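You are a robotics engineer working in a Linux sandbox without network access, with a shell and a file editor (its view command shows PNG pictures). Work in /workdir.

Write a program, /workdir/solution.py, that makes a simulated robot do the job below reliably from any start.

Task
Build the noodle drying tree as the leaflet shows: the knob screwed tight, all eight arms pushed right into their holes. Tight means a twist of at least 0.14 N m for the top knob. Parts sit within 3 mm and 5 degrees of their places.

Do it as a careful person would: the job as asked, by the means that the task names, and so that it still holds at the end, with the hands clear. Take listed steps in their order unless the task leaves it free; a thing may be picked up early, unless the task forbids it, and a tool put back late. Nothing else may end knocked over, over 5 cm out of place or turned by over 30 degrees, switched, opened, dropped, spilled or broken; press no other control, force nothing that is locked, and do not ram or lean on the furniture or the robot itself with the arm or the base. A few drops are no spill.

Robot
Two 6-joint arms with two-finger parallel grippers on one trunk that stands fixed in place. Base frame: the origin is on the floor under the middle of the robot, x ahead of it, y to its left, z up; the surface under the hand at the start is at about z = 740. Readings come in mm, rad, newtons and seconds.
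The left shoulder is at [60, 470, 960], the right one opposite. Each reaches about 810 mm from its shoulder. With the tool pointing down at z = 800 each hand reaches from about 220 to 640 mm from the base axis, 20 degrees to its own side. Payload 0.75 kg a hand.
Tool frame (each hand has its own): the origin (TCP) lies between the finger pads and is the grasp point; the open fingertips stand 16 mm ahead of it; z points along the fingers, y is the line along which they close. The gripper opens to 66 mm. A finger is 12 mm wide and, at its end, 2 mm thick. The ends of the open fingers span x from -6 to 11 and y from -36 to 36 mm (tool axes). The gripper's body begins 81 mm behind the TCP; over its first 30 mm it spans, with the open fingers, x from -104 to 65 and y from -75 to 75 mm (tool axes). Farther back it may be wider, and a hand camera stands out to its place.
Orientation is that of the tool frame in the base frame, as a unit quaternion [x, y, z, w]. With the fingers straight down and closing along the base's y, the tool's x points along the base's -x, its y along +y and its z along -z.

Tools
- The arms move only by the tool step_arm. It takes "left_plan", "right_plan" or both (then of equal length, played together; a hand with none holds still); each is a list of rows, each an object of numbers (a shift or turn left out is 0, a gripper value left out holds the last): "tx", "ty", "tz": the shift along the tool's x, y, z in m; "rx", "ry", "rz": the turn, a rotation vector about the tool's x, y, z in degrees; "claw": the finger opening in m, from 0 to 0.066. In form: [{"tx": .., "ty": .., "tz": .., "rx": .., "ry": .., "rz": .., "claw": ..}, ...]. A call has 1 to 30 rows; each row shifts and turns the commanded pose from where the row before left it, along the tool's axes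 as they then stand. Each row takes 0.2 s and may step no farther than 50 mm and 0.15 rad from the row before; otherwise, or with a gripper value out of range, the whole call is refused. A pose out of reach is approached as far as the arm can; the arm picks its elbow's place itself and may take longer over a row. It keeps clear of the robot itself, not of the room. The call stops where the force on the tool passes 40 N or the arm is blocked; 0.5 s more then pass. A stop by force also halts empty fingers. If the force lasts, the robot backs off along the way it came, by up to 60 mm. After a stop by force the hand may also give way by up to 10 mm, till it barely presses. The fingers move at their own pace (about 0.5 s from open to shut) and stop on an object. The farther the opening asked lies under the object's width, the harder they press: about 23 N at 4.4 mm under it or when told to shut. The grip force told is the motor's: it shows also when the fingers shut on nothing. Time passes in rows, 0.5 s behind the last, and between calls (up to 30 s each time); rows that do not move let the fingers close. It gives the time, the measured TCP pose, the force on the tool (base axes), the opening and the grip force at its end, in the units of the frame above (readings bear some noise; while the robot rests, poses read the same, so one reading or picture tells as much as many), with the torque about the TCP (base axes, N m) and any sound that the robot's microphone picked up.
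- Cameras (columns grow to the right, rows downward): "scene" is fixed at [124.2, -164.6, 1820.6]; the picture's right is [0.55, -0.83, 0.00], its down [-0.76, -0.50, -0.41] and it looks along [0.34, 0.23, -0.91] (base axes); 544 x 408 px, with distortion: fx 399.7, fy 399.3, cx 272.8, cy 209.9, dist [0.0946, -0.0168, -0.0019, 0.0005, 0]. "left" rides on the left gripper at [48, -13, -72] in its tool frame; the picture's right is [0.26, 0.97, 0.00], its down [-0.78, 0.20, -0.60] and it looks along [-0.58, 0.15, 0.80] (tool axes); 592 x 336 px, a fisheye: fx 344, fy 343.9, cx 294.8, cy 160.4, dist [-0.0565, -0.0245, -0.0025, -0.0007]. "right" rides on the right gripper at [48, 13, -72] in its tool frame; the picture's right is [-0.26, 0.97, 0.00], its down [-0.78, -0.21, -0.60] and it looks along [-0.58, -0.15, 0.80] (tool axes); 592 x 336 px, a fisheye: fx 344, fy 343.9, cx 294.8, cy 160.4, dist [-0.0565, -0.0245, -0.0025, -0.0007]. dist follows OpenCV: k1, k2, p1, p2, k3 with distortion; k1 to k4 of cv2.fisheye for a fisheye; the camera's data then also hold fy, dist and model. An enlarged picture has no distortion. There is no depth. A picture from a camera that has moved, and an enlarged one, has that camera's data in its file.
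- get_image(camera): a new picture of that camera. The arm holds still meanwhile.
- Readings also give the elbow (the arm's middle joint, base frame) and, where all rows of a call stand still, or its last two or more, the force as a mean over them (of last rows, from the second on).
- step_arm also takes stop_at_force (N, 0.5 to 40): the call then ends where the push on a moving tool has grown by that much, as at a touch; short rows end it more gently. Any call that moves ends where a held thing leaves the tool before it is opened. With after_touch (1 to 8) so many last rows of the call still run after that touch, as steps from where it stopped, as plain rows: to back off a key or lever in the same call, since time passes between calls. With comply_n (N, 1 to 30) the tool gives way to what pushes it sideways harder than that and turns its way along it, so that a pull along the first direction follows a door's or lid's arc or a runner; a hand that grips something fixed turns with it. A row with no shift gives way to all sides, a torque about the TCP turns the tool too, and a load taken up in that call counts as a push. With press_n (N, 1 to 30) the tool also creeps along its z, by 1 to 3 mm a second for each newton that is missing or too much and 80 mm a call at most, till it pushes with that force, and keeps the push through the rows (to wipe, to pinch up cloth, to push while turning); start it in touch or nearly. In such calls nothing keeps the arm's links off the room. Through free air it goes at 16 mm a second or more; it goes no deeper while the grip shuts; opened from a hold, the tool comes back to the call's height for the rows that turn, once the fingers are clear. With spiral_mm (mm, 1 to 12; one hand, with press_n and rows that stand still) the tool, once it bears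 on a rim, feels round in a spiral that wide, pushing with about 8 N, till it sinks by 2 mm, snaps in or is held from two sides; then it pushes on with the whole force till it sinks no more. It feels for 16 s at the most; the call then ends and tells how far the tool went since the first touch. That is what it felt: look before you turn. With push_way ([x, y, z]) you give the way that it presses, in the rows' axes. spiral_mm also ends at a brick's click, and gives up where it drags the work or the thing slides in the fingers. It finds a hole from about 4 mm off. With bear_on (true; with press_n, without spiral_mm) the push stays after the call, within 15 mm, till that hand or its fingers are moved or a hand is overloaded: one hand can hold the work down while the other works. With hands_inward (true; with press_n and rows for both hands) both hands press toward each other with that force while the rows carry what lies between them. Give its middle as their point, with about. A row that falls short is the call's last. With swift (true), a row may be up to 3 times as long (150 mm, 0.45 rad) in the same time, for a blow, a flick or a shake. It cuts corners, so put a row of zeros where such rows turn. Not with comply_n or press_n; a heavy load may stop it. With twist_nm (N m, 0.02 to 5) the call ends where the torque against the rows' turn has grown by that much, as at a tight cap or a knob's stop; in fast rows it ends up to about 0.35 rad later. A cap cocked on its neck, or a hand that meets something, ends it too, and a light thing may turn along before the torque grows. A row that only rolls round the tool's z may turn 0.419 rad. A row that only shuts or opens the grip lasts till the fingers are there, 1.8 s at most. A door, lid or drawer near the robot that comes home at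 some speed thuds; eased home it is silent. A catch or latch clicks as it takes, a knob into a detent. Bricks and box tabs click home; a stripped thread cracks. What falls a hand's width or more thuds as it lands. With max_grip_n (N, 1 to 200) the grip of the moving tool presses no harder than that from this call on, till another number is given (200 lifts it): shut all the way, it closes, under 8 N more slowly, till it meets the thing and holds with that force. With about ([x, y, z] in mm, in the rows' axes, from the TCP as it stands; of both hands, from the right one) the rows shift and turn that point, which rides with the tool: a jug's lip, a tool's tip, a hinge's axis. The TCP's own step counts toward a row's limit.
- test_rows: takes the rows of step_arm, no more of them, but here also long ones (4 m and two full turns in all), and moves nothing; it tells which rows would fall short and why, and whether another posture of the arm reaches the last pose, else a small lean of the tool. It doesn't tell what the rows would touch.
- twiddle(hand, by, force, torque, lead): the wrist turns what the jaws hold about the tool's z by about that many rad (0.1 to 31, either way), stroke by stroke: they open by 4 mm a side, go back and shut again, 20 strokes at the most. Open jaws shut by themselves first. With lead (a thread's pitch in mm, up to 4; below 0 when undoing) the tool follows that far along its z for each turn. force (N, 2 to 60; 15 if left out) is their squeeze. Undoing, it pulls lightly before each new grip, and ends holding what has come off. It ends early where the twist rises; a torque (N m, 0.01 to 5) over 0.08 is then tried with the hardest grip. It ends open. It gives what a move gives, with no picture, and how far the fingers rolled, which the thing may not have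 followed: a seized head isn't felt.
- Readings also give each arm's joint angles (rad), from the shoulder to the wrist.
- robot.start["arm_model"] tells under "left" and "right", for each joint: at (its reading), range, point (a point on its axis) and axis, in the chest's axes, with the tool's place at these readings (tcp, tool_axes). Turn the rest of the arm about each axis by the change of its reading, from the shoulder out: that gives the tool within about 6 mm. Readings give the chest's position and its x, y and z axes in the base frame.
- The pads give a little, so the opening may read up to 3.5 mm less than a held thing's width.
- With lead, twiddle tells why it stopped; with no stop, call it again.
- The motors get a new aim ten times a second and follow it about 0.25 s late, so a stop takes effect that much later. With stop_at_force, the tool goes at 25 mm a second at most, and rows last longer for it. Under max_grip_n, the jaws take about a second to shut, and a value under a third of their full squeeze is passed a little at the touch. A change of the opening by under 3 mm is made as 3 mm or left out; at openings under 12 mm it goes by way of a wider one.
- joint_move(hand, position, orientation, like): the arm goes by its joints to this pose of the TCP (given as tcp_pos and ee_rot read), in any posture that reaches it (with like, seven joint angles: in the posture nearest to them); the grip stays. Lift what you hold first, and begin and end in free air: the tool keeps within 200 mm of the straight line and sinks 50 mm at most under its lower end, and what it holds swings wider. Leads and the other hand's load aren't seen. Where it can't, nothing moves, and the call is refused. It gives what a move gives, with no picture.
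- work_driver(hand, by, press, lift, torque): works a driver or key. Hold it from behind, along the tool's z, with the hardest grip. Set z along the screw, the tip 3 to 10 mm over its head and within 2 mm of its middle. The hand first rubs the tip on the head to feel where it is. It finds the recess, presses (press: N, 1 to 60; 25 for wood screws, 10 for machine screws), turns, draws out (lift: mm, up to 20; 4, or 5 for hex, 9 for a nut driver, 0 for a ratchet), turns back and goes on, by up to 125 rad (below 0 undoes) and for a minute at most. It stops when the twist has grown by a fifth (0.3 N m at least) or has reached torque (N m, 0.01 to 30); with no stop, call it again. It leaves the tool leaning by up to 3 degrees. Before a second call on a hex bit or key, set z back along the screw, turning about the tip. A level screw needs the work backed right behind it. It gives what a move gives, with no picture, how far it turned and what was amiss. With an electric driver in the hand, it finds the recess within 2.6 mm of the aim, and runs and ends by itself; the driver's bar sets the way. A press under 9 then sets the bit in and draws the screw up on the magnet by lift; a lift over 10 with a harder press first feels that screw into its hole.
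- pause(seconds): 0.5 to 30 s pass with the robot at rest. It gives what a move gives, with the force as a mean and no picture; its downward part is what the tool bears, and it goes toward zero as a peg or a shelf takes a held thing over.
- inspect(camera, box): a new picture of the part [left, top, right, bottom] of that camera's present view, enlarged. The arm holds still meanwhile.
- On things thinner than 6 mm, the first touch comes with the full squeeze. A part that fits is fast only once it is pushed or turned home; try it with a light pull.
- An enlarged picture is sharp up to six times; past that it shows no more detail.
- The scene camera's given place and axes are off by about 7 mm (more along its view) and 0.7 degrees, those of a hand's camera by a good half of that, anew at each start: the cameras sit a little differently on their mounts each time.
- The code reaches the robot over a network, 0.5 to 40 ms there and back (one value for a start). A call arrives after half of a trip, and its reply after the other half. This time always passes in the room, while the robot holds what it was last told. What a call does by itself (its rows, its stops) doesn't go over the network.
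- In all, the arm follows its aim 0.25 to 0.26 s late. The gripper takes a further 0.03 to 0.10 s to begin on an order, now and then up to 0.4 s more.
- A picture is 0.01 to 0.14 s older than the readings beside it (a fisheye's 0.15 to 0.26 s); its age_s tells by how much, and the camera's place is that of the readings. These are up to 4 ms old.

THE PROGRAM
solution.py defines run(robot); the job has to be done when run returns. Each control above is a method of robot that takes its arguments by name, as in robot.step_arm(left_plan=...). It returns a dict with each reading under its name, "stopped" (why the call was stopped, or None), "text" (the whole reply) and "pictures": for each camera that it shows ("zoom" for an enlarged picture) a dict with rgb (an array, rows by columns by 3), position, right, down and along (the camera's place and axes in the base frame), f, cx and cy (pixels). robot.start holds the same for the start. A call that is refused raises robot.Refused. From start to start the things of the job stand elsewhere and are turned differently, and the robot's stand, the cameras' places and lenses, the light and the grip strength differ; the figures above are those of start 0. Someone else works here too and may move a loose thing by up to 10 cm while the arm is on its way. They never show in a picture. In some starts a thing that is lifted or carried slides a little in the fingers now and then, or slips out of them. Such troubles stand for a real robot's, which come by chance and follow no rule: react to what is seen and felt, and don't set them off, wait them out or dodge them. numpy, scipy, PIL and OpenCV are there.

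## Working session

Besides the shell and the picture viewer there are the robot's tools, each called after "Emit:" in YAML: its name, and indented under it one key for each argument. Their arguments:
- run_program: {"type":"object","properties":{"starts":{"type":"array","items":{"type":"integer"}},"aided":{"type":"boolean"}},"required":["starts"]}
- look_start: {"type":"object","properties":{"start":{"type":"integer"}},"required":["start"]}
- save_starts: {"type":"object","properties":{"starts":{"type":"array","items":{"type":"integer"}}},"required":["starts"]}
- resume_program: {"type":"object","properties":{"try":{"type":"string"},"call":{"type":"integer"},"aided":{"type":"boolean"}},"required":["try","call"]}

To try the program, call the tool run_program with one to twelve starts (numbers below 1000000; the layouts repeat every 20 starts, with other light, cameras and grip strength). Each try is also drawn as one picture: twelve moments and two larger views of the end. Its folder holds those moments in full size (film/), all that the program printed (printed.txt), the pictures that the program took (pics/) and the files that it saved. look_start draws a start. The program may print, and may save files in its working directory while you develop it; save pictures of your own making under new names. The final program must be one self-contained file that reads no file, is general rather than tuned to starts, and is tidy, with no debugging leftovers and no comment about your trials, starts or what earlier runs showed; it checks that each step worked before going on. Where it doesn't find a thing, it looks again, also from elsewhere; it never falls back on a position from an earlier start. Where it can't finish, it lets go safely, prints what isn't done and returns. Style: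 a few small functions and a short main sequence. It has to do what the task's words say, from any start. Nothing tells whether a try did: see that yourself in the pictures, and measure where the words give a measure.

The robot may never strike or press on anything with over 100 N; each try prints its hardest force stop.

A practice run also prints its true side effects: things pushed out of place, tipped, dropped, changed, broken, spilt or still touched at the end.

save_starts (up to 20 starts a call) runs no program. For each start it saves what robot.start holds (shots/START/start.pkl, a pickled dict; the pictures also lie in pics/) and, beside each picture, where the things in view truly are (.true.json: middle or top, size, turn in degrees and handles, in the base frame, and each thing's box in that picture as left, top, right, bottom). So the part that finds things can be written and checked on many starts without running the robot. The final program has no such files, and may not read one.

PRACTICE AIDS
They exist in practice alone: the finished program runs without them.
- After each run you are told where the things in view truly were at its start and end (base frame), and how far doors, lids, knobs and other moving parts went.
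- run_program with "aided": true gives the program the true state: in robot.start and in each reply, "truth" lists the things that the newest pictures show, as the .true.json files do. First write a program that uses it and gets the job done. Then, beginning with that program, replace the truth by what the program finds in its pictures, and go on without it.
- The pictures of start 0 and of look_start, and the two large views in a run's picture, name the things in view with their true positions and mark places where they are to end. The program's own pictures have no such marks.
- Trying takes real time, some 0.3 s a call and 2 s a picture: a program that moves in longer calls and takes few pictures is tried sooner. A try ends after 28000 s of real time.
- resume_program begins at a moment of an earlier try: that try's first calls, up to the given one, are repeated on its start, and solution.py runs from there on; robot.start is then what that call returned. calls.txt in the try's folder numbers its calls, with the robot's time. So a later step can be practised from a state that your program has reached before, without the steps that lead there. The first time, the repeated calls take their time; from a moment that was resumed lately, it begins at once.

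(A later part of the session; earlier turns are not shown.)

View /tmp/a.png

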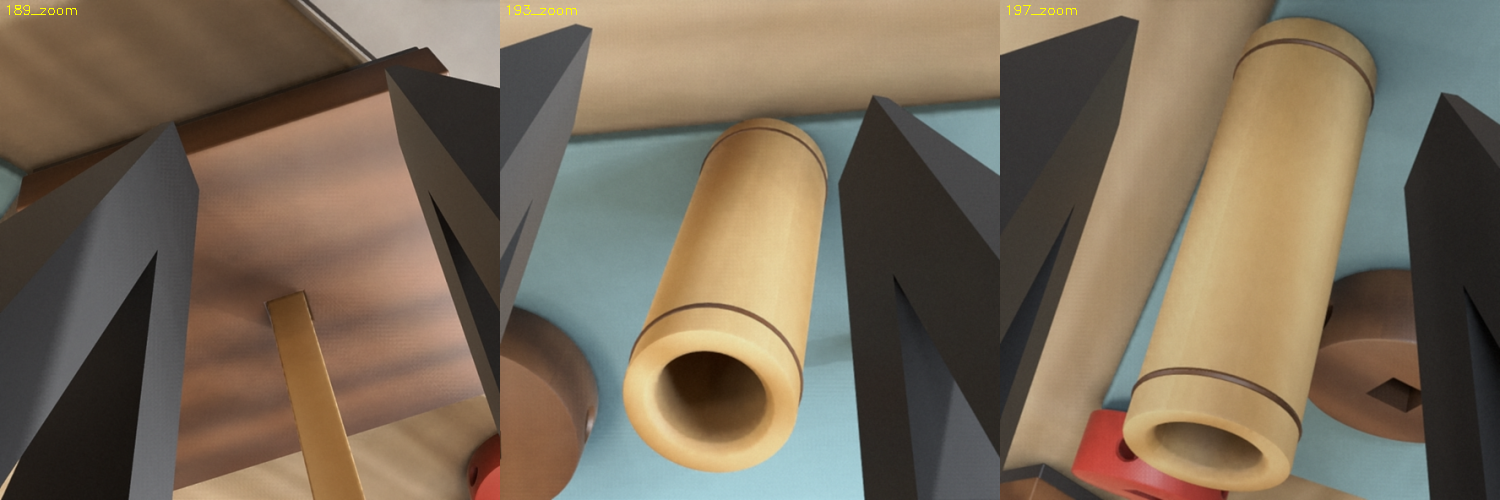

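```bash
cd /workdir && ls && wc -l src/* dev/*.py && cat src/55_search*
```

```text
bak
dev
pics
runs
shots
solution.py
src
start0
   241 src/10_geometry.py
   104 src/20_parts.py
   187 src/30_vision.py
   204 src/40_arm.py
   215 src/50_workshop.py
   193 src/55_search.py
    78 src/57_survey.py
   243 src/60_handle.py
   300 src/70_build.py
    93 dev/a0.py
    77 dev/cal1.py
    45 dev/cal2.py
    41 dev/d1.py
    58 dev/design.py
    71 dev/dry.py
    16 dev/e1.py
    31 dev/e2.py
    34 dev/e3.py
    26 dev/e4.py
     6 dev/guard.py
    78 dev/hooks.py
    14 dev/lib.py
    39 dev/lib0.py
    16 dev/mont.py
    19 dev/t1.py
    17 dev/t2.py
    20 dev/t3.py
    24 dev/t4.py
    44 dev/t5.py
    19 dev/t6.py
   168 dev/v0.py
    45 dev/x1.py
    25 dev/x10.py
    17 dev/x11.py
    18 dev/x12.py
    30 dev/x13.py
    36 dev/x14.py
    13 dev/x2.py
    19 dev/x3.py
    32 dev/x4.py
    11 dev/x5.py
    21 dev/x6.py
    36 dev/x7.py
    30 dev/x7lib.py
     9 dev/x8.py
    28 dev/x9.py
    36 dev/xlib.py
    32 dev/y1.py
    58 dev/z1.py
  3217 total


# ---------------------------------------------------------------- looking for things

FLIP = pose(R=turn([np.pi, 0, 0]))
LYING = turn([0, np.pi / 2, 0])
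KIT = {'post': 1, 'red hub': 1, 'dark hub': 1, 'long sleeve': 1, 'washer': 1, 'short sleeve': 1, 'knob': 1, 'dowel': 8}
SLABS = 'parts board', 'dowel board', 'base'
REDNESS = {'red hub': (0.55, 2), 'dark hub': (0.1, 0.55), 'knob': (0.15, 0.6), 'washer': (-0.1, 0.5)}


def spot_slab(views, kind, low, high, yaws):
    """The pose of a board or the base, found by its being bluer or redder than the table."""
    width, depth, height = np.ptp(SHAPES[kind].solids[0].corners, axis=0)
    plan = Plan(views, low, high, TABLE + height, 6)
    edges = plan.reddening(1.0) if kind == 'base' else -plan.reddening(0.08)
    (points, ways), options = frame(width, depth, 0).outline(UP, 6), []
    for R in map(yawed, yaws):
        scores = plan.scores(edges, points @ R.T, ways @ R.T)
        options.append((scores.max(), R, plan.points.reshape(-1, 3)[scores.argmax()]))
    _, R, (x, y, _) = max(options, key=lambda option: option[0])
    return pose([x, y, TABLE + half_length(kind)], R)


def ways_to_rest(kind):
    """A part's axes at rest, the height of what it rests on, and the yaws in degrees that differ from above."""
    if kind in ('post', 'dowel'):
        return [(LYING, height, range(0, 180, 3)) for height in (4, 18)]
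    return [(np.eye(3), 4, range(0, 90, 15) if 'hub' in kind else [0])] + [(LYING, 4, range(0, 180, 12))] * (kind != 'washer')


def from_above(shape, R):
    eye = 400 * R[2]
    points, ways = shape.outline(eye, 3)
    seen = ~np.any([solid.hides(eye, points) for solid in shape.solids], 0)
    return points[seen] @ R.T, ways[seen] @ R.T


def guesses(shop, views, kind, centre, radius):
    """Poses at which a part's outline shows all round from above, and its colour too."""
    known = [(t.shape, t.T) for t in shop.things if 'board' not in t.kind]
    for R, height, yaws in ways_to_rest(kind):
        points, ways = from_above(SHAPES[kind], R)
        z, rim = TABLE + height - (SHAPES[kind].corners @ R[2]).min(), radius + norm(points).max()
        plan = Plan(views, centre - rim, centre + rim, z + np.median(points[:, 2]), 2.5, known)
        (least, most), redness = REDNESS.get(kind, (0.0, 0.6)), cv2.blur(plan.redness(), (5, 5))
        possible = (redness > least) & (redness < most) & (shop.room_at(plan.points, []) > 0)
        for point in shop.ruled_out.get(kind, []):
            possible &= level_span(plan.points, point) > 15
        sides = [np.cos(bearing((points / np.ptp(points, axis=0).clip(1)).T) - k * np.pi / 2) > 0.7 for k in range(4)]
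        scores = possible * np.array([np.prod([plan.scores(plan.edges, points[s] @ Y.T, ways[s] @ Y.T) for s in sides], 0)
                                      for Y in map(yawed, np.radians(yaws))])
        for _ in range(3):
            k, row, column = np.unravel_index(scores.argmax(), scores.shape)
            if scores.max() > 0.1 ** 4:
                yield pose([*plan.points[row, column, :2], z], yawed(yaws[k] * DEG) @ R)
            scores[:, norm(plan.points - plan.points[row, column]) < 25] = 0


def best_views(views, point):
    def merit(view):
        pixel = view.pixels_of(point)
        return (view.shows(pixel, 20) and view.clear[int(pixel[1]), int(pixel[0])]) / norm(point - view.T[:3, 3])
    return [view for view in sorted(views, key=merit, reverse=True)[:6] if merit(view)]


def best_fit(shop, views, kind, poses, least):
    """A part at the one of these poses that the views bear out best, or None."""
    options = [(least, None)]
    for T in poses:
        part, near = Thing(kind, T, sure=False), best_views(views, T[:3, 3])
        if len(near) > 1:
            options.append((shop.refine(near, {part: spread(4, [6, 6, 15])})[part], part))
    return max(options, key=lambda option: option[0])[1]


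def spot(shop, views, kind, poses, least):
    """Add the part that is at one of these poses, if any is. The knob's and the post's ends take a second look."""
    part = best_fit(shop, views, kind, poses, least)
    if part and kind == 'knob':
        axes = [np.eye(3), FLIP[:3, :3]] + [yawed(k * np.pi / 5) @ LYING for k in range(10)]
        part = best_fit(shop, views, kind, [pose(part.at, R) for R in axes], 0)
    if part and kind == 'post':
        part = best_fit(shop, views, kind, [backed(part.T, s) @ end for s in range(-48, 49, 8) for end in (np.eye(4), FLIP)], 0)
    if part:
        part.level_out(np.pi if kind == 'knob' else 4 * DEG)
        shop.things.append(part)
    return part


def confirm(shop, views, thing, least=0.33, reach=6.0):
    """Refine the pose of a thing that lies still, if the views show it there."""
    T = thing.T
    if shop.refine(views, {thing: spread([4, 4, 0.8], [0.7, 0.7, 5])}, reach=reach)[thing] < least:
        thing.T = T
        return False
    thing.level_out(np.pi if thing.kind == 'knob' else 4 * DEG)
    return True


def sweep(shop, centre):
    """Views of the table all round a point."""
    arm, views = shop.nearest_first(centre)[0], []
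    shop.park(shop.partner(arm))
    for shift in (-130, -130), (100, -130), (200, 0), (100, 130), (-130, 130), (-50, 0):
        with suppress(Trouble):
            shop.watch(arm, np.r_[centre[:2] + shift, TABLE], 0, 65, 380, shop.things)
            views.append(shop.look(arm))
    return views


def follow_up(shop, views, slab):
    """Find a board or the base again after it has been moved. Returns whether the views show it."""
    T = slab.T
    slab.T = spot_slab(views, slab.kind, slab.at - 260, slab.at + 260, bearing(T[:3, 0]) + np.arange(-44, 45, 2) * DEG)
    found = confirm(shop, views, slab)
    slab.T = slab.T if found else T
    return found


def take_stock(shop, views, centre):
    """Check the loose things that the views show, then look in them for the parts that are missing.

    A part that shows neither at its old place nor elsewhere is left to a closer look.
    """
    doubted = []
    for thing in shop.loose():
        near = best_views(views, thing.at)
        if len(near) < 2 or confirm(shop, near, thing):
            continue
        if thing.kind in SLABS:
            follow_up(shop, views, thing)
        else:
            shop.things.remove(thing)
            doubted.append(thing)
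    for kind, count in KIT.items():
        for _ in range(count - len(shop.all(kind))):
            spot(shop, views, kind, guesses(shop, views, kind, centre, 270), 0.35)
    for part in doubted:
        if len(shop.all(part.kind)) < KIT[part.kind] and all(norm(part.at - other.at) > 15 for other in shop.things):
            shop.things.append(part)


def locate_base(shop):
    """Look at the base, and search for it if it is not there."""
    base = shop['base']
    arm = min(shop.nearest_first(base.at), key=lambda arm: shop.load(arm) is not None)
    shop.park(shop.partner(arm))
    shop.watch(arm, base.at, 0, 55, 330, shop.things)
    if not confirm(shop, [shop.look(arm, base.corners)], base, 0.5, 10) and not follow_up(shop, sweep(shop, base.at), base):
        raise Trouble('the base is not seen')


def locate(shop, part):
    """Look closely at a loose part, from three sides if need be. Returns the part as it lies there, or None."""
    arm, views = shop.nearest_first(part.at)[0], []
    shop.park(shop.partner(arm))
    for azimuth, dip in (0, 60), (45, 45), (-45, 45):
        with suppress(Trouble):
            shop.watch(arm, part.at, azimuth, dip, 190 + part.shape.solids[0].radius, [part], views)
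            views.append(shop.look(arm, np.vstack([part.corners, around(part.at, 55)])))
            if part.sure and confirm(shop, views, part, 0.5):
                return part
    if len(views) < 2:
        raise Trouble(f'no good look at the {part.kind}')
    shop.things.remove(part)
    seen = spot(shop, views, part.kind, [part.T, *guesses(shop, views, part.kind, part.at, 30)], 0.42)
    if seen:
        seen.sure = True
    elif part.sure:
        shop.last_seen = [part.at]
    else:
        shop.ruled_out.setdefault(part.kind, []).append(part.at)
    return seen


def find(shop, kind):
    """A loose part of that kind: one that is known, else one near the last place, else one anywhere on the table."""
    def known():
        parts = sorted((part for part in shop.loose() if part.kind == kind), key=lambda part: -part.at[1])
        return locate(shop, parts[0]) if parts else None

    if part := known():
        return part
    near = shop.table_edge + 150
    for centre in shop.last_seen + [(near, 0), (near, 320), (near, -320), (near + 220, 320), (near + 180, 0)]:
        centre = np.r_[centre[:2], TABLE]
        views = sweep(shop, centre)
        for _ in range(2):
            take_stock(shop, views, centre)
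            if part := known():
                return part
    raise Hopeless(f'found no {kind} on the table')
```

```bash
cd /workdir && cat src/30_vision* && cat dev/z1.py dev/hooks.py dev/guard.py dev/build.sh
```

```text
# ---------------------------------------------------------------- pictures

LAB_WEIGHTS = np.float32([1, 1.5, 1.5])
# Bevels and glare shift whole edges, so an outline is placed no better than this, however many points it has.
EDGE_BIAS = 0.1


class Lens:
    def __init__(self, picture):
        self.size = np.array(picture['rgb'].shape[1::-1])
        self.f = np.array([picture['f'], picture.get('fy', picture['f'])])
        self.c = np.array([picture['cx'], picture['cy']])
        self.model, self.dist = picture.get('model'), picture.get('dist')
        axes = np.column_stack([picture['right'], picture['down'], picture['along']])
        self.told = pose(picture['position'], Rotation.from_matrix(axes).as_matrix())

    def pixels(self, points):
        """Where points given in the camera's frame show."""
        x = points[..., :2] / np.maximum(points[..., 2:], 1e-3)
        r2, k = np.sum(x * x, -1, keepdims=True) + 1e-12, self.dist
        if self.model == 'fisheye':
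            t = np.minimum(np.arctan(np.sqrt(r2)), 1.25)
            x = x * t * np.polyval([k[3], k[2], k[1], k[0], 1], t * t) / np.sqrt(r2)
        return x * self.f + self.c

    def shows(self, pixels, margin=3):
        return np.all((pixels > margin) & (pixels < self.size - 1 - margin), -1)

    def window(self, points):
        """The box to enlarge for a look at points given in the camera's frame."""
        pixels = self.pixels(points)
        low, high = pixels.min(0), pixels.max(0)
        half = max((high - low).max() / 2, self.size[0] / 12)
        middle = np.clip((low + high) / 2, 12, self.size - 12)
        return [int(v) for v in np.r_[np.maximum(middle - half, 0), np.minimum(middle + half, self.size)]]


class View(Lens):
    """A picture; T is the best guess of its camera's pose, screens are the robot's parts in it."""

    def __init__(self, picture, T=None, screens=()):
        super().__init__(picture)
        self.picture, self.screens = picture, list(screens)
        self.T = self.told if T is None else T

    @cached_property
    def lab(self):
        lab = cv2.cvtColor(self.picture['rgb'].astype(np.float32) / 255, cv2.COLOR_RGB2Lab)
        return cv2.GaussianBlur(lab * LAB_WEIGHTS, (0, 0), 0.8)

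    def shrunk(self, factor, hidden=()):
        """A coarser copy, with the shapes at the hidden poses (base frame) as further screens."""
        size = np.round(self.size / (factor if factor > 1.2 else 1)).astype(int)
        f, c = self.f * size / self.size, (self.c + 0.5) * size / self.size - 0.5
        rgb = cv2.resize(self.picture['rgb'], size, interpolation=cv2.INTER_AREA)
        return View(dict(self.picture, rgb=rgb, f=f[0], fy=f[1], cx=c[0], cy=c[1]), self.T,
                    self.screens + [(shape, inv(self.T) @ T) for shape, T in hidden])

    def pixels_of(self, points):
        return self.pixels(apply(inv(self.T), points))

    @cached_property
    def clear(self):
        """1 where no screen blocks the view, else 0."""
        clear = np.pad(np.ones(self.size[::-1] - 4, np.float32), 2)
        for shape, M in self.screens:
            for solid in shape.solids:
                points = apply(M, solid.skin)
                pixels = self.pixels(points[points[:, 2] > 15])
                if len(pixels):
                    cv2.fillConvexPoly(clear, cv2.convexHull(np.int32(pixels)), 0)
        return clear

    def outline(self, shape, M, others=(), step=4.0):
        """The visible edge points of a shape at M (camera frame), their pixels and normals."""
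        eye = inv(M)[:3, 3]
        points, ways = shape.outline(eye, step * max(norm(eye), 70) / self.f[0])
        seen = apply(M, points)
        keep = (seen[:, 2] > 15) & self.shows(self.pixels(seen))
        for other, N in [(shape, M), *others, *(self.screens if shape.solids else ())]:
            if other.solids and keep.any():
                N = inv(N)
                for solid in other.solids:
                    keep[keep] = ~solid.hides(N[:3, 3], apply(N, seen[keep]))
        pixels = self.pixels(seen[keep])
        along = unit(self.pixels(seen[keep] + 0.1 * ways[keep] @ M[:3, :3].T) - pixels + 1e-9)
        return points[keep], pixels, along[:, ::-1] * [1, -1]

    def edges_near(self, pixels, normals, reach):
        """The four strongest edges across each outline point: their offsets and how sure they are."""
        steps = np.arange(-np.ceil(reach) - 2, np.ceil(reach) + 3)
        line = pixels[:, None] + normals[:, None] * steps[:, None]
        along = normals[:, None, ::-1] * [1, -1]
        profile = sum(cv2.remap(self.lab, np.float32(line + side * along), None, cv2.INTER_LINEAR,
                                borderMode=cv2.BORDER_REPLICATE) for side in (-1.5, 0, 1.5)) / 3
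        slope = norm(profile[:, 2:] - profile[:, :-2]) / 2
        a, b, c = slope[:, :-2], slope[:, 1:-1], slope[:, 2:]
        peaks = np.where((b >= a) & (b > c), b, 0)
        offsets = steps[2:-2] + np.clip(0.5 * (a - c) / np.minimum(a - 2 * b + c, -1e-6), -0.5, 0.5)
        best = np.argsort(-peaks, 1)[:, :4]
        peaks = np.take_along_axis(peaks, best, 1)
        sure = peaks ** 2 / (peaks ** 2 + 1.2 ** 2) * np.sqrt(peaks / (peaks[:, :1] + 1e-6))
        return np.take_along_axis(offsets, best, 1), sure


class Plan:
    """Views laid flat on the level z and averaged: the colours, and the edges by their direction."""

    def __init__(self, views, low, high, z, grain, hidden=()):
        x, y = np.meshgrid(np.arange(low[0], high[0], grain), np.arange(low[1], high[1], grain))
        self.grain, self.points = grain, np.stack([x, y, z + 0 * x], -1)
        self.colours, self.edges, self.cover = 0, 0, 0
        for view in views:
            view = view.shrunk(grain * view.f[0] / norm(self.points.mean((0, 1)) - view.T[:3, 3]), hidden)
            seen = apply(inv(view.T), self.points)
            pixels = np.float32(view.pixels(seen))
            lab = cv2.remap(view.lab, pixels, None, cv2.INTER_LINEAR)
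            clear = cv2.erode(cv2.remap(view.clear, pixels, None, cv2.INTER_NEAREST), None) * (seen[..., 2] > 0.5 * norm(seen))
            weight = np.float32(clear * (view.T[2, 3] - z) ** 2 / norm(seen) ** 3 * 400)
            gx, gy = (cv2.Sobel(lab, cv2.CV_32F, *d) / 8 for d in ((1, 0), (0, 1)))
            xx, xy, yy = ((a * b).sum(2) for a, b in ((gx, gx), (gx, gy), (gy, gy)))
            sure, angle = weight * (xx + yy) / (xx + yy + 6), 0.5 * np.arctan2(2 * xy, xx - yy)
            self.edges += np.array([sure * np.cos(angle - np.float32(k * np.pi / 12)) ** 12 for k in range(12)])
            self.colours += lab * weight[..., None]
            self.cover += weight
        self.colours /= self.cover[..., None] + 1e-6
        self.edges = np.array([cv2.GaussianBlur(edges / (self.cover + 0.1), (0, 0), 0.8) for edges in self.edges])

    def redness(self):
        rgb = cv2.cvtColor(self.colours / LAB_WEIGHTS, cv2.COLOR_Lab2RGB) + 0.02
        return np.log(rgb[..., 0] / rgb[..., 1])

    def reddening(self, most):
        """For 24 directions: how surely the colour grows redder that way, up to a redness of most."""
        gx, gy = (cv2.Sobel(self.redness().clip(max=most), cv2.CV_32F, *d) / 8 for d in ((1, 0), (0, 1)))
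        scale = cv2.erode(np.float32(self.cover > 0.05), None) / np.sqrt(gx ** 2 + gy ** 2 + 0.03 ** 2)
        return np.array([scale * (gx * np.cos(a) + gy * np.sin(a)) for a in np.arange(24) * np.pi / 12])

    def scores(self, edges, points, ways):
        """For each place, how well the edges bear out an outline that is set down there."""
        steps = np.round(points[:, :2] / self.grain).astype(int)
        kinds = np.round(bearing(ways.T) / np.pi * 12 + 6).astype(int) % len(edges)
        rim, (rows, columns) = np.abs(steps).max(), self.cover.shape
        edges = np.pad(edges, [(0, 0), (rim, rim), (rim, rim)])
        return sum(edges[k, v:v + rows, u:u + columns] for k, (u, v) in zip(kinds, steps + rim)) / len(points)


def fit(pairs, model, spread, reaches, x=None):
    """Fit parameters x, each known beforehand to its spread, so that outlines lie on edges.

    pairs holds (view, shape), and model(x) gives each shape's pose in its view's frame.
    Returns x and, for each pair, the share of its outline that found an edge and the outline's length.
    """
    spread = np.asarray(spread, float)
    x = np.zeros(len(spread)) if x is None else np.array(x, float)
    found, count = np.zeros(len(pairs)), np.zeros(len(pairs))
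    for reach in reaches:
        poses, seen = model(x), []
        for i, (view, shape) in enumerate(pairs):
            others = [(s, N) for k, ((v, s), N) in enumerate(zip(pairs, poses)) if v is view and k != i and shape.solids]
            points, pixels, normals = view.outline(shape, poses[i], others)
            if len(points):
                seen.append((i, points, pixels, normals, *view.edges_near(pixels, normals, reach)))
        if not seen:
            break
        offsets, sure = (np.vstack([s[k] for s in seen]) for k in (4, 5))
        slopes = []
        for step in np.diag(spread) * 1e-4:
            moved = model(x + step) if step.max() > 1e-9 else poses
            slopes.append(np.concatenate([
                np.zeros(len(points)) if np.array_equal(moved[i], poses[i])
                else np.sum((pairs[i][0].pixels(apply(moved[i], points)) - pixels) * normals, 1) * 1e4
                for i, points, pixels, normals, _, _ in seen]))
        J, start = np.transpose(slopes), x
        owner = np.concatenate([np.full(len(s[1]), s[0]) for s in seen])
        count = np.bincount(owner, minlength=len(pairs))
        bias = (count * [(EDGE_BIAS * view.f[0] / max(norm(M[:3, 3]), 70)) ** 2 for (view, _), M in zip(pairs, poses)])[owner, None]
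        for width in reach * np.array([0.6, 0.5, 0.4, 0.35, 0.3, 0.3]):
            miss = offsets - (J @ ((x - start) / spread))[:, None]
            likely = sure * np.exp(-0.5 * (miss / width) ** 2)
            weight = likely / (likely.sum(1, keepdims=True) + 0.15) / (2 * width ** 2 + bias)
            x = x + spread * np.linalg.solve((J.T * weight.sum(1)) @ J + np.eye(len(x)),
                                             J.T @ (weight * miss).sum(1) - x / spread)
        found = np.bincount(owner, likely.max(1), len(pairs)) / np.maximum(count, 1)
    return x, found, count


# ======== logging of a whole run
def _now(shop): return f'[{shop.robot.n} t{shop.left.readings["time_s"]:.0f} c{time.process_time():.0f}]'
def _truth(shop, kinds, near=None):
    out = ''
    for t in shop.robot.last_truth or []:
        k = NAMES.get(t['name'], t['name'])
        if k in kinds and (near is None or k != 'dowel' or norm(np.array(t['centre']) - near) < 30):
            out += f" | TRUE {k} {t['centre']} y{t['yaw']} t{t['tilt']} {t['foot_top_z']}"
    return out
def _wrap(name, before=None, after=None):
    f = globals()[name]
    def g(*a, **k):
        if before: before(*a, **k)
        r = f(*a, **k)
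        if after: after(r, *a, **k)
        return r
    globals()[name] = g
_wrap('take', lambda shop, arm, part, grip, op: print(_now(shop), f'take {part.kind} {arm.side} lean {np.degrees(np.arccos(-grip[2,2])):.0f} h {grip[2,3]:.0f} open {op:.0f} at {part.at}'),
      lambda r, shop, arm, part, grip, op: print(f'     gap {arm.gap} miss {gs(gap_to(part.place, inv(grip)))}'))
_wrap('locate', None, lambda r, shop, part: print(_now(shop), 'locate', part.kind, ps(r.T) if r else None, _truth(shop, [part.kind], part.at)))
_wrap('locate_base', None, lambda r, shop: print(_now(shop), 'base', ps(shop['base'].T), _truth(shop, ['base'])))
_wrap('work_spot', None, lambda r, shop: print('     spot', r[0], [t.kind for t in r[1]]))
_wrap('sweep', lambda shop, c: print(_now(shop), 'sweep', c))
_wrap('put_down', lambda shop, arm, part, seats: print(_now(shop), 'put down', part.kind))
_wrap('screw_down', None, lambda r, arm, knob: print('     screwed', arm.reading('moment'), arm.T[:3, 3]))
_wrap('height_seen', None, lambda r, shop, part, seat, view: print(_now(shop), f'  height {r:.1f} off {(inv(seat.T) @ part.T)[:2, 3]} F {part.carrier.reading("ft_force")}', _truth(shop, [part.kind], part.at)))
_wrap('is_seated', None, lambda r, shop, part, seat: print(_now(shop), 'seated', part.kind, r, (inv(seat.T) @ part.T)[:3, 3], _truth(shop, [part.kind, 'post'], part.at)))
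_wrap('recover', lambda shop, *a: print('     at', '>'.join(f.name for f in traceback.extract_tb(sys.exc_info()[2])[1:] if f.name != 'g')))
import sys
_refine = Workshop.refine
def refine(shop, views, loose, shaky=(), reach=6.0):
    before = {t: t.T for t in loose}
    r = _refine(shop, views, loose, shaky, reach)
    caller = [f.name for f in traceback.extract_stack() if f.name not in ('g', 'refine')]
    if caller[-1] == 'measure' or caller[-2] in ('take', 'locate', 'locate_base'):
        ts = list(loose); ts = [ts[0]] + ts[1:][-1:]
        print('       fit', caller[-2], ' | '.join(f'{t.kind} {r[t]:.2f} d {gs(gap_to(before[t], t.T))}' for t in ts))
        dbg(shop, views, list(loose), '_' + caller[-2])
    return r
Workshop.refine = refine
_persist = persist
RESUME = None
def persist(shop, step, *seat, **k):
    shop.step_no = getattr(shop, 'step_no', 0) + 1
    if shop.step_no <= getattr(shop, 'skip', 0): return
    _persist(shop, step, *seat, **k)
    if step is survey: print('survey', [(t.kind, t.at.round().tolist()) for t in shop.things if t.kind != 'dowel'], 'edge', shop.table_edge)
    checkpoint(shop, shop.step_no)
    if shop.step_no >= STOP_AFTER: raise Hopeless('enough')
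STOP_AFTER = 99
_Workshop_init = Workshop.__init__
def _init(self, robot):
    if RESUME:
        old = resume(robot, *RESUME); self.__dict__ = old.__dict__; self.skip, self.step_no = old.step_no, 0
    else: _Workshop_init(self, Counted(robot))
    SHOP[:] = [self]
Workshop.__init__ = _init

# ======== development hooks (never part of the final program)
import pickle, time, os, traceback
np.set_printoptions(precision=2, suppress=True, linewidth=170)
NAMES = {'weighted tree base': 'base', 'square post': 'post', 'thick washer': 'washer', 'top knob': 'knob', 'dowel arm': 'dowel'}
class Counted:
    def __init__(self, robot, n=0):
        self._r, self.n, self.start, self.Refused, self.last_truth = robot, n, robot.start, robot.Refused, robot.start.get('truth')
    def __getattr__(self, name):
        f = getattr(self._r, name)
        def g(**kw):
            self.n += 1
            r = f(**kw)
            if r.get('truth'): self.last_truth = r['truth']
            return r
        return g
SHOP = []
View.__getstate__ = lambda v: {k: x for k, x in v.__dict__.items() if k not in ('lab', 'clear')}
class _P(pickle.Pickler):
    def persistent_id(self, o):
        if isinstance(o, Counted): return 'robot'
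        if isinstance(o, type) and o.__name__ in globals() and globals()[o.__name__] is o and o.__name__ in ('Workshop','Arm','Thing','View','Lens','Shape','Solid','Job','Seat'): return 'cls:' + o.__name__
        for k, v in SHAPES.items():
            if o is v: return 'shape:' + k
        if o is FOREARM_SHAPE: return 'g:FOREARM_SHAPE'
        for k in (1,-1):
            if o is FINGERS[k]: return 'e:FINGERS[%d]'%k
        for k in PALM:
            if o is PALM[k]: return 'e:PALM[%r]'%k
class _U(pickle.Unpickler):
    def persistent_load(self, pid):
        if pid == 'robot': return self.robot
        a, b = pid.split(':')
        return SHAPES[b] if a == 'shape' else eval(b) if a=='e' else globals()[b]
def dump(obj, name):
    with open(name, 'wb') as f: _P(f).dump(obj)
def load(name, robot=None):
    with open(name, 'rb') as f:
        u = _U(f); u.robot = robot; return u.load()
def checkpoint(shop, name):
    shop.n_calls = shop.robot.n
    dump(shop, f'cp_{name}.pkl'); print(f'CHECKPOINT {name} at call {shop.robot.n} t={shop.left.readings["time_s"]:.0f} cpu={time.process_time():.0f}')
def resume(robot, run, name):
    robot = Counted(robot); shop = load(f'/workdir/runs/{run}/cp_{name}.pkl', robot); robot.n = shop.n_calls; SHOP[:] = [shop]
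    return shop
def true_things(truth):
    out = []
    for t in truth:
        n = NAMES.get(t['name'], t['name']); a = np.radians(t['yaw']); c = np.array(t['centre'], float)
        if n not in SHAPES: continue
        if n == 'dowel': c[2] = 762.5; out.append(Thing(n, pose(c, yawed(a) @ turn([0, np.pi / 2, 0]))))
        elif n == 'post':
            out.append(Thing(n, pose(c, yawed(a + np.pi / 2) @ turn([0, np.pi / 2, 0]))))
            out.append(Thing('parts board', pose(c + yawed(a + np.pi / 2) @ [-3, -115, -21], yawed(a + np.pi / 2))))
        else:
            if n == 'washer': c[2] = t['foot_top_z'][0] + 4.5
            out.append(Thing(n, pose(c, yawed(a))))
    D = np.array([t.at for t in out if t.kind == 'dowel'])
    if len(D) > 1:
        d = D[D[:, 1].argmax()] - D[D[:, 1].argmin()]
        out.append(Thing('dowel board', pose([*D.mean(0)[:2], 744], yawed(bearing(d) - np.pi / 2))))
    return out
def show_truth(shop, *kinds, look=True):
    T = shop.robot.get_image(camera='scene').get('truth', []) if look else shop.robot.last_truth or []
    for t in T:
        if NAMES.get(t['name'], t['name']) in kinds: print('   TRUTH', t['name'], t['centre'], 'yaw', t['yaw'], 'tilt', t['tilt'], t['foot_top_z'])
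def draw(view, things, scale=1, color=(0, 255, 0)):
    im = cv2.resize(view.picture['rgb'][:, :, ::-1].copy(), None, fx=scale, fy=scale, interpolation=cv2.INTER_CUBIC)
    items = [(t.shape, inv(view.T) @ t.T) if isinstance(t, Thing) else t for t in things]
    for s, M in items:
        for u in (view.outline(s, M, [i for i in items if i[0] is not s or i[1] is not M], 6.0 / scale)[1] + 0.5) * scale - 0.5:
            cv2.circle(im, tuple((u * 16).round().astype(int)), 10, color, -1, cv2.LINE_AA, 4)
    return im
def dbg(shop, views, things, tag=''):
    os.makedirs('dbg', exist_ok=True)
    for k, v in enumerate(views): cv2.imwrite(f'dbg/{shop.robot.n:04d}_{k}{tag}.jpg', draw(v, things), [1, 90])
def ps(T): return f'{T[:3,3]} z{T[:3,2]} yaw {np.degrees(bearing(T[:3,0])):.1f}'
def gs(g): return f'{g[:3]} {np.degrees(g[3:])}'
_run = run
def run(robot):
    try: _run(robot)
    except Exception:
        if SHOP: checkpoint(SHOP[0], 'crash')
        raise
#!/bin/bash
# no argument: the final program; else with hooks and an experiment file
cd /workdir
if [ -z "$1" ]; then cat src/*.py > solution.py; else cat src/*.py dev/hooks.py "$@" dev/guard.py > solution.py; fi
python3 -m py_compile solution.py && rm -rf __pycache__ && wc -l solution.py
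```

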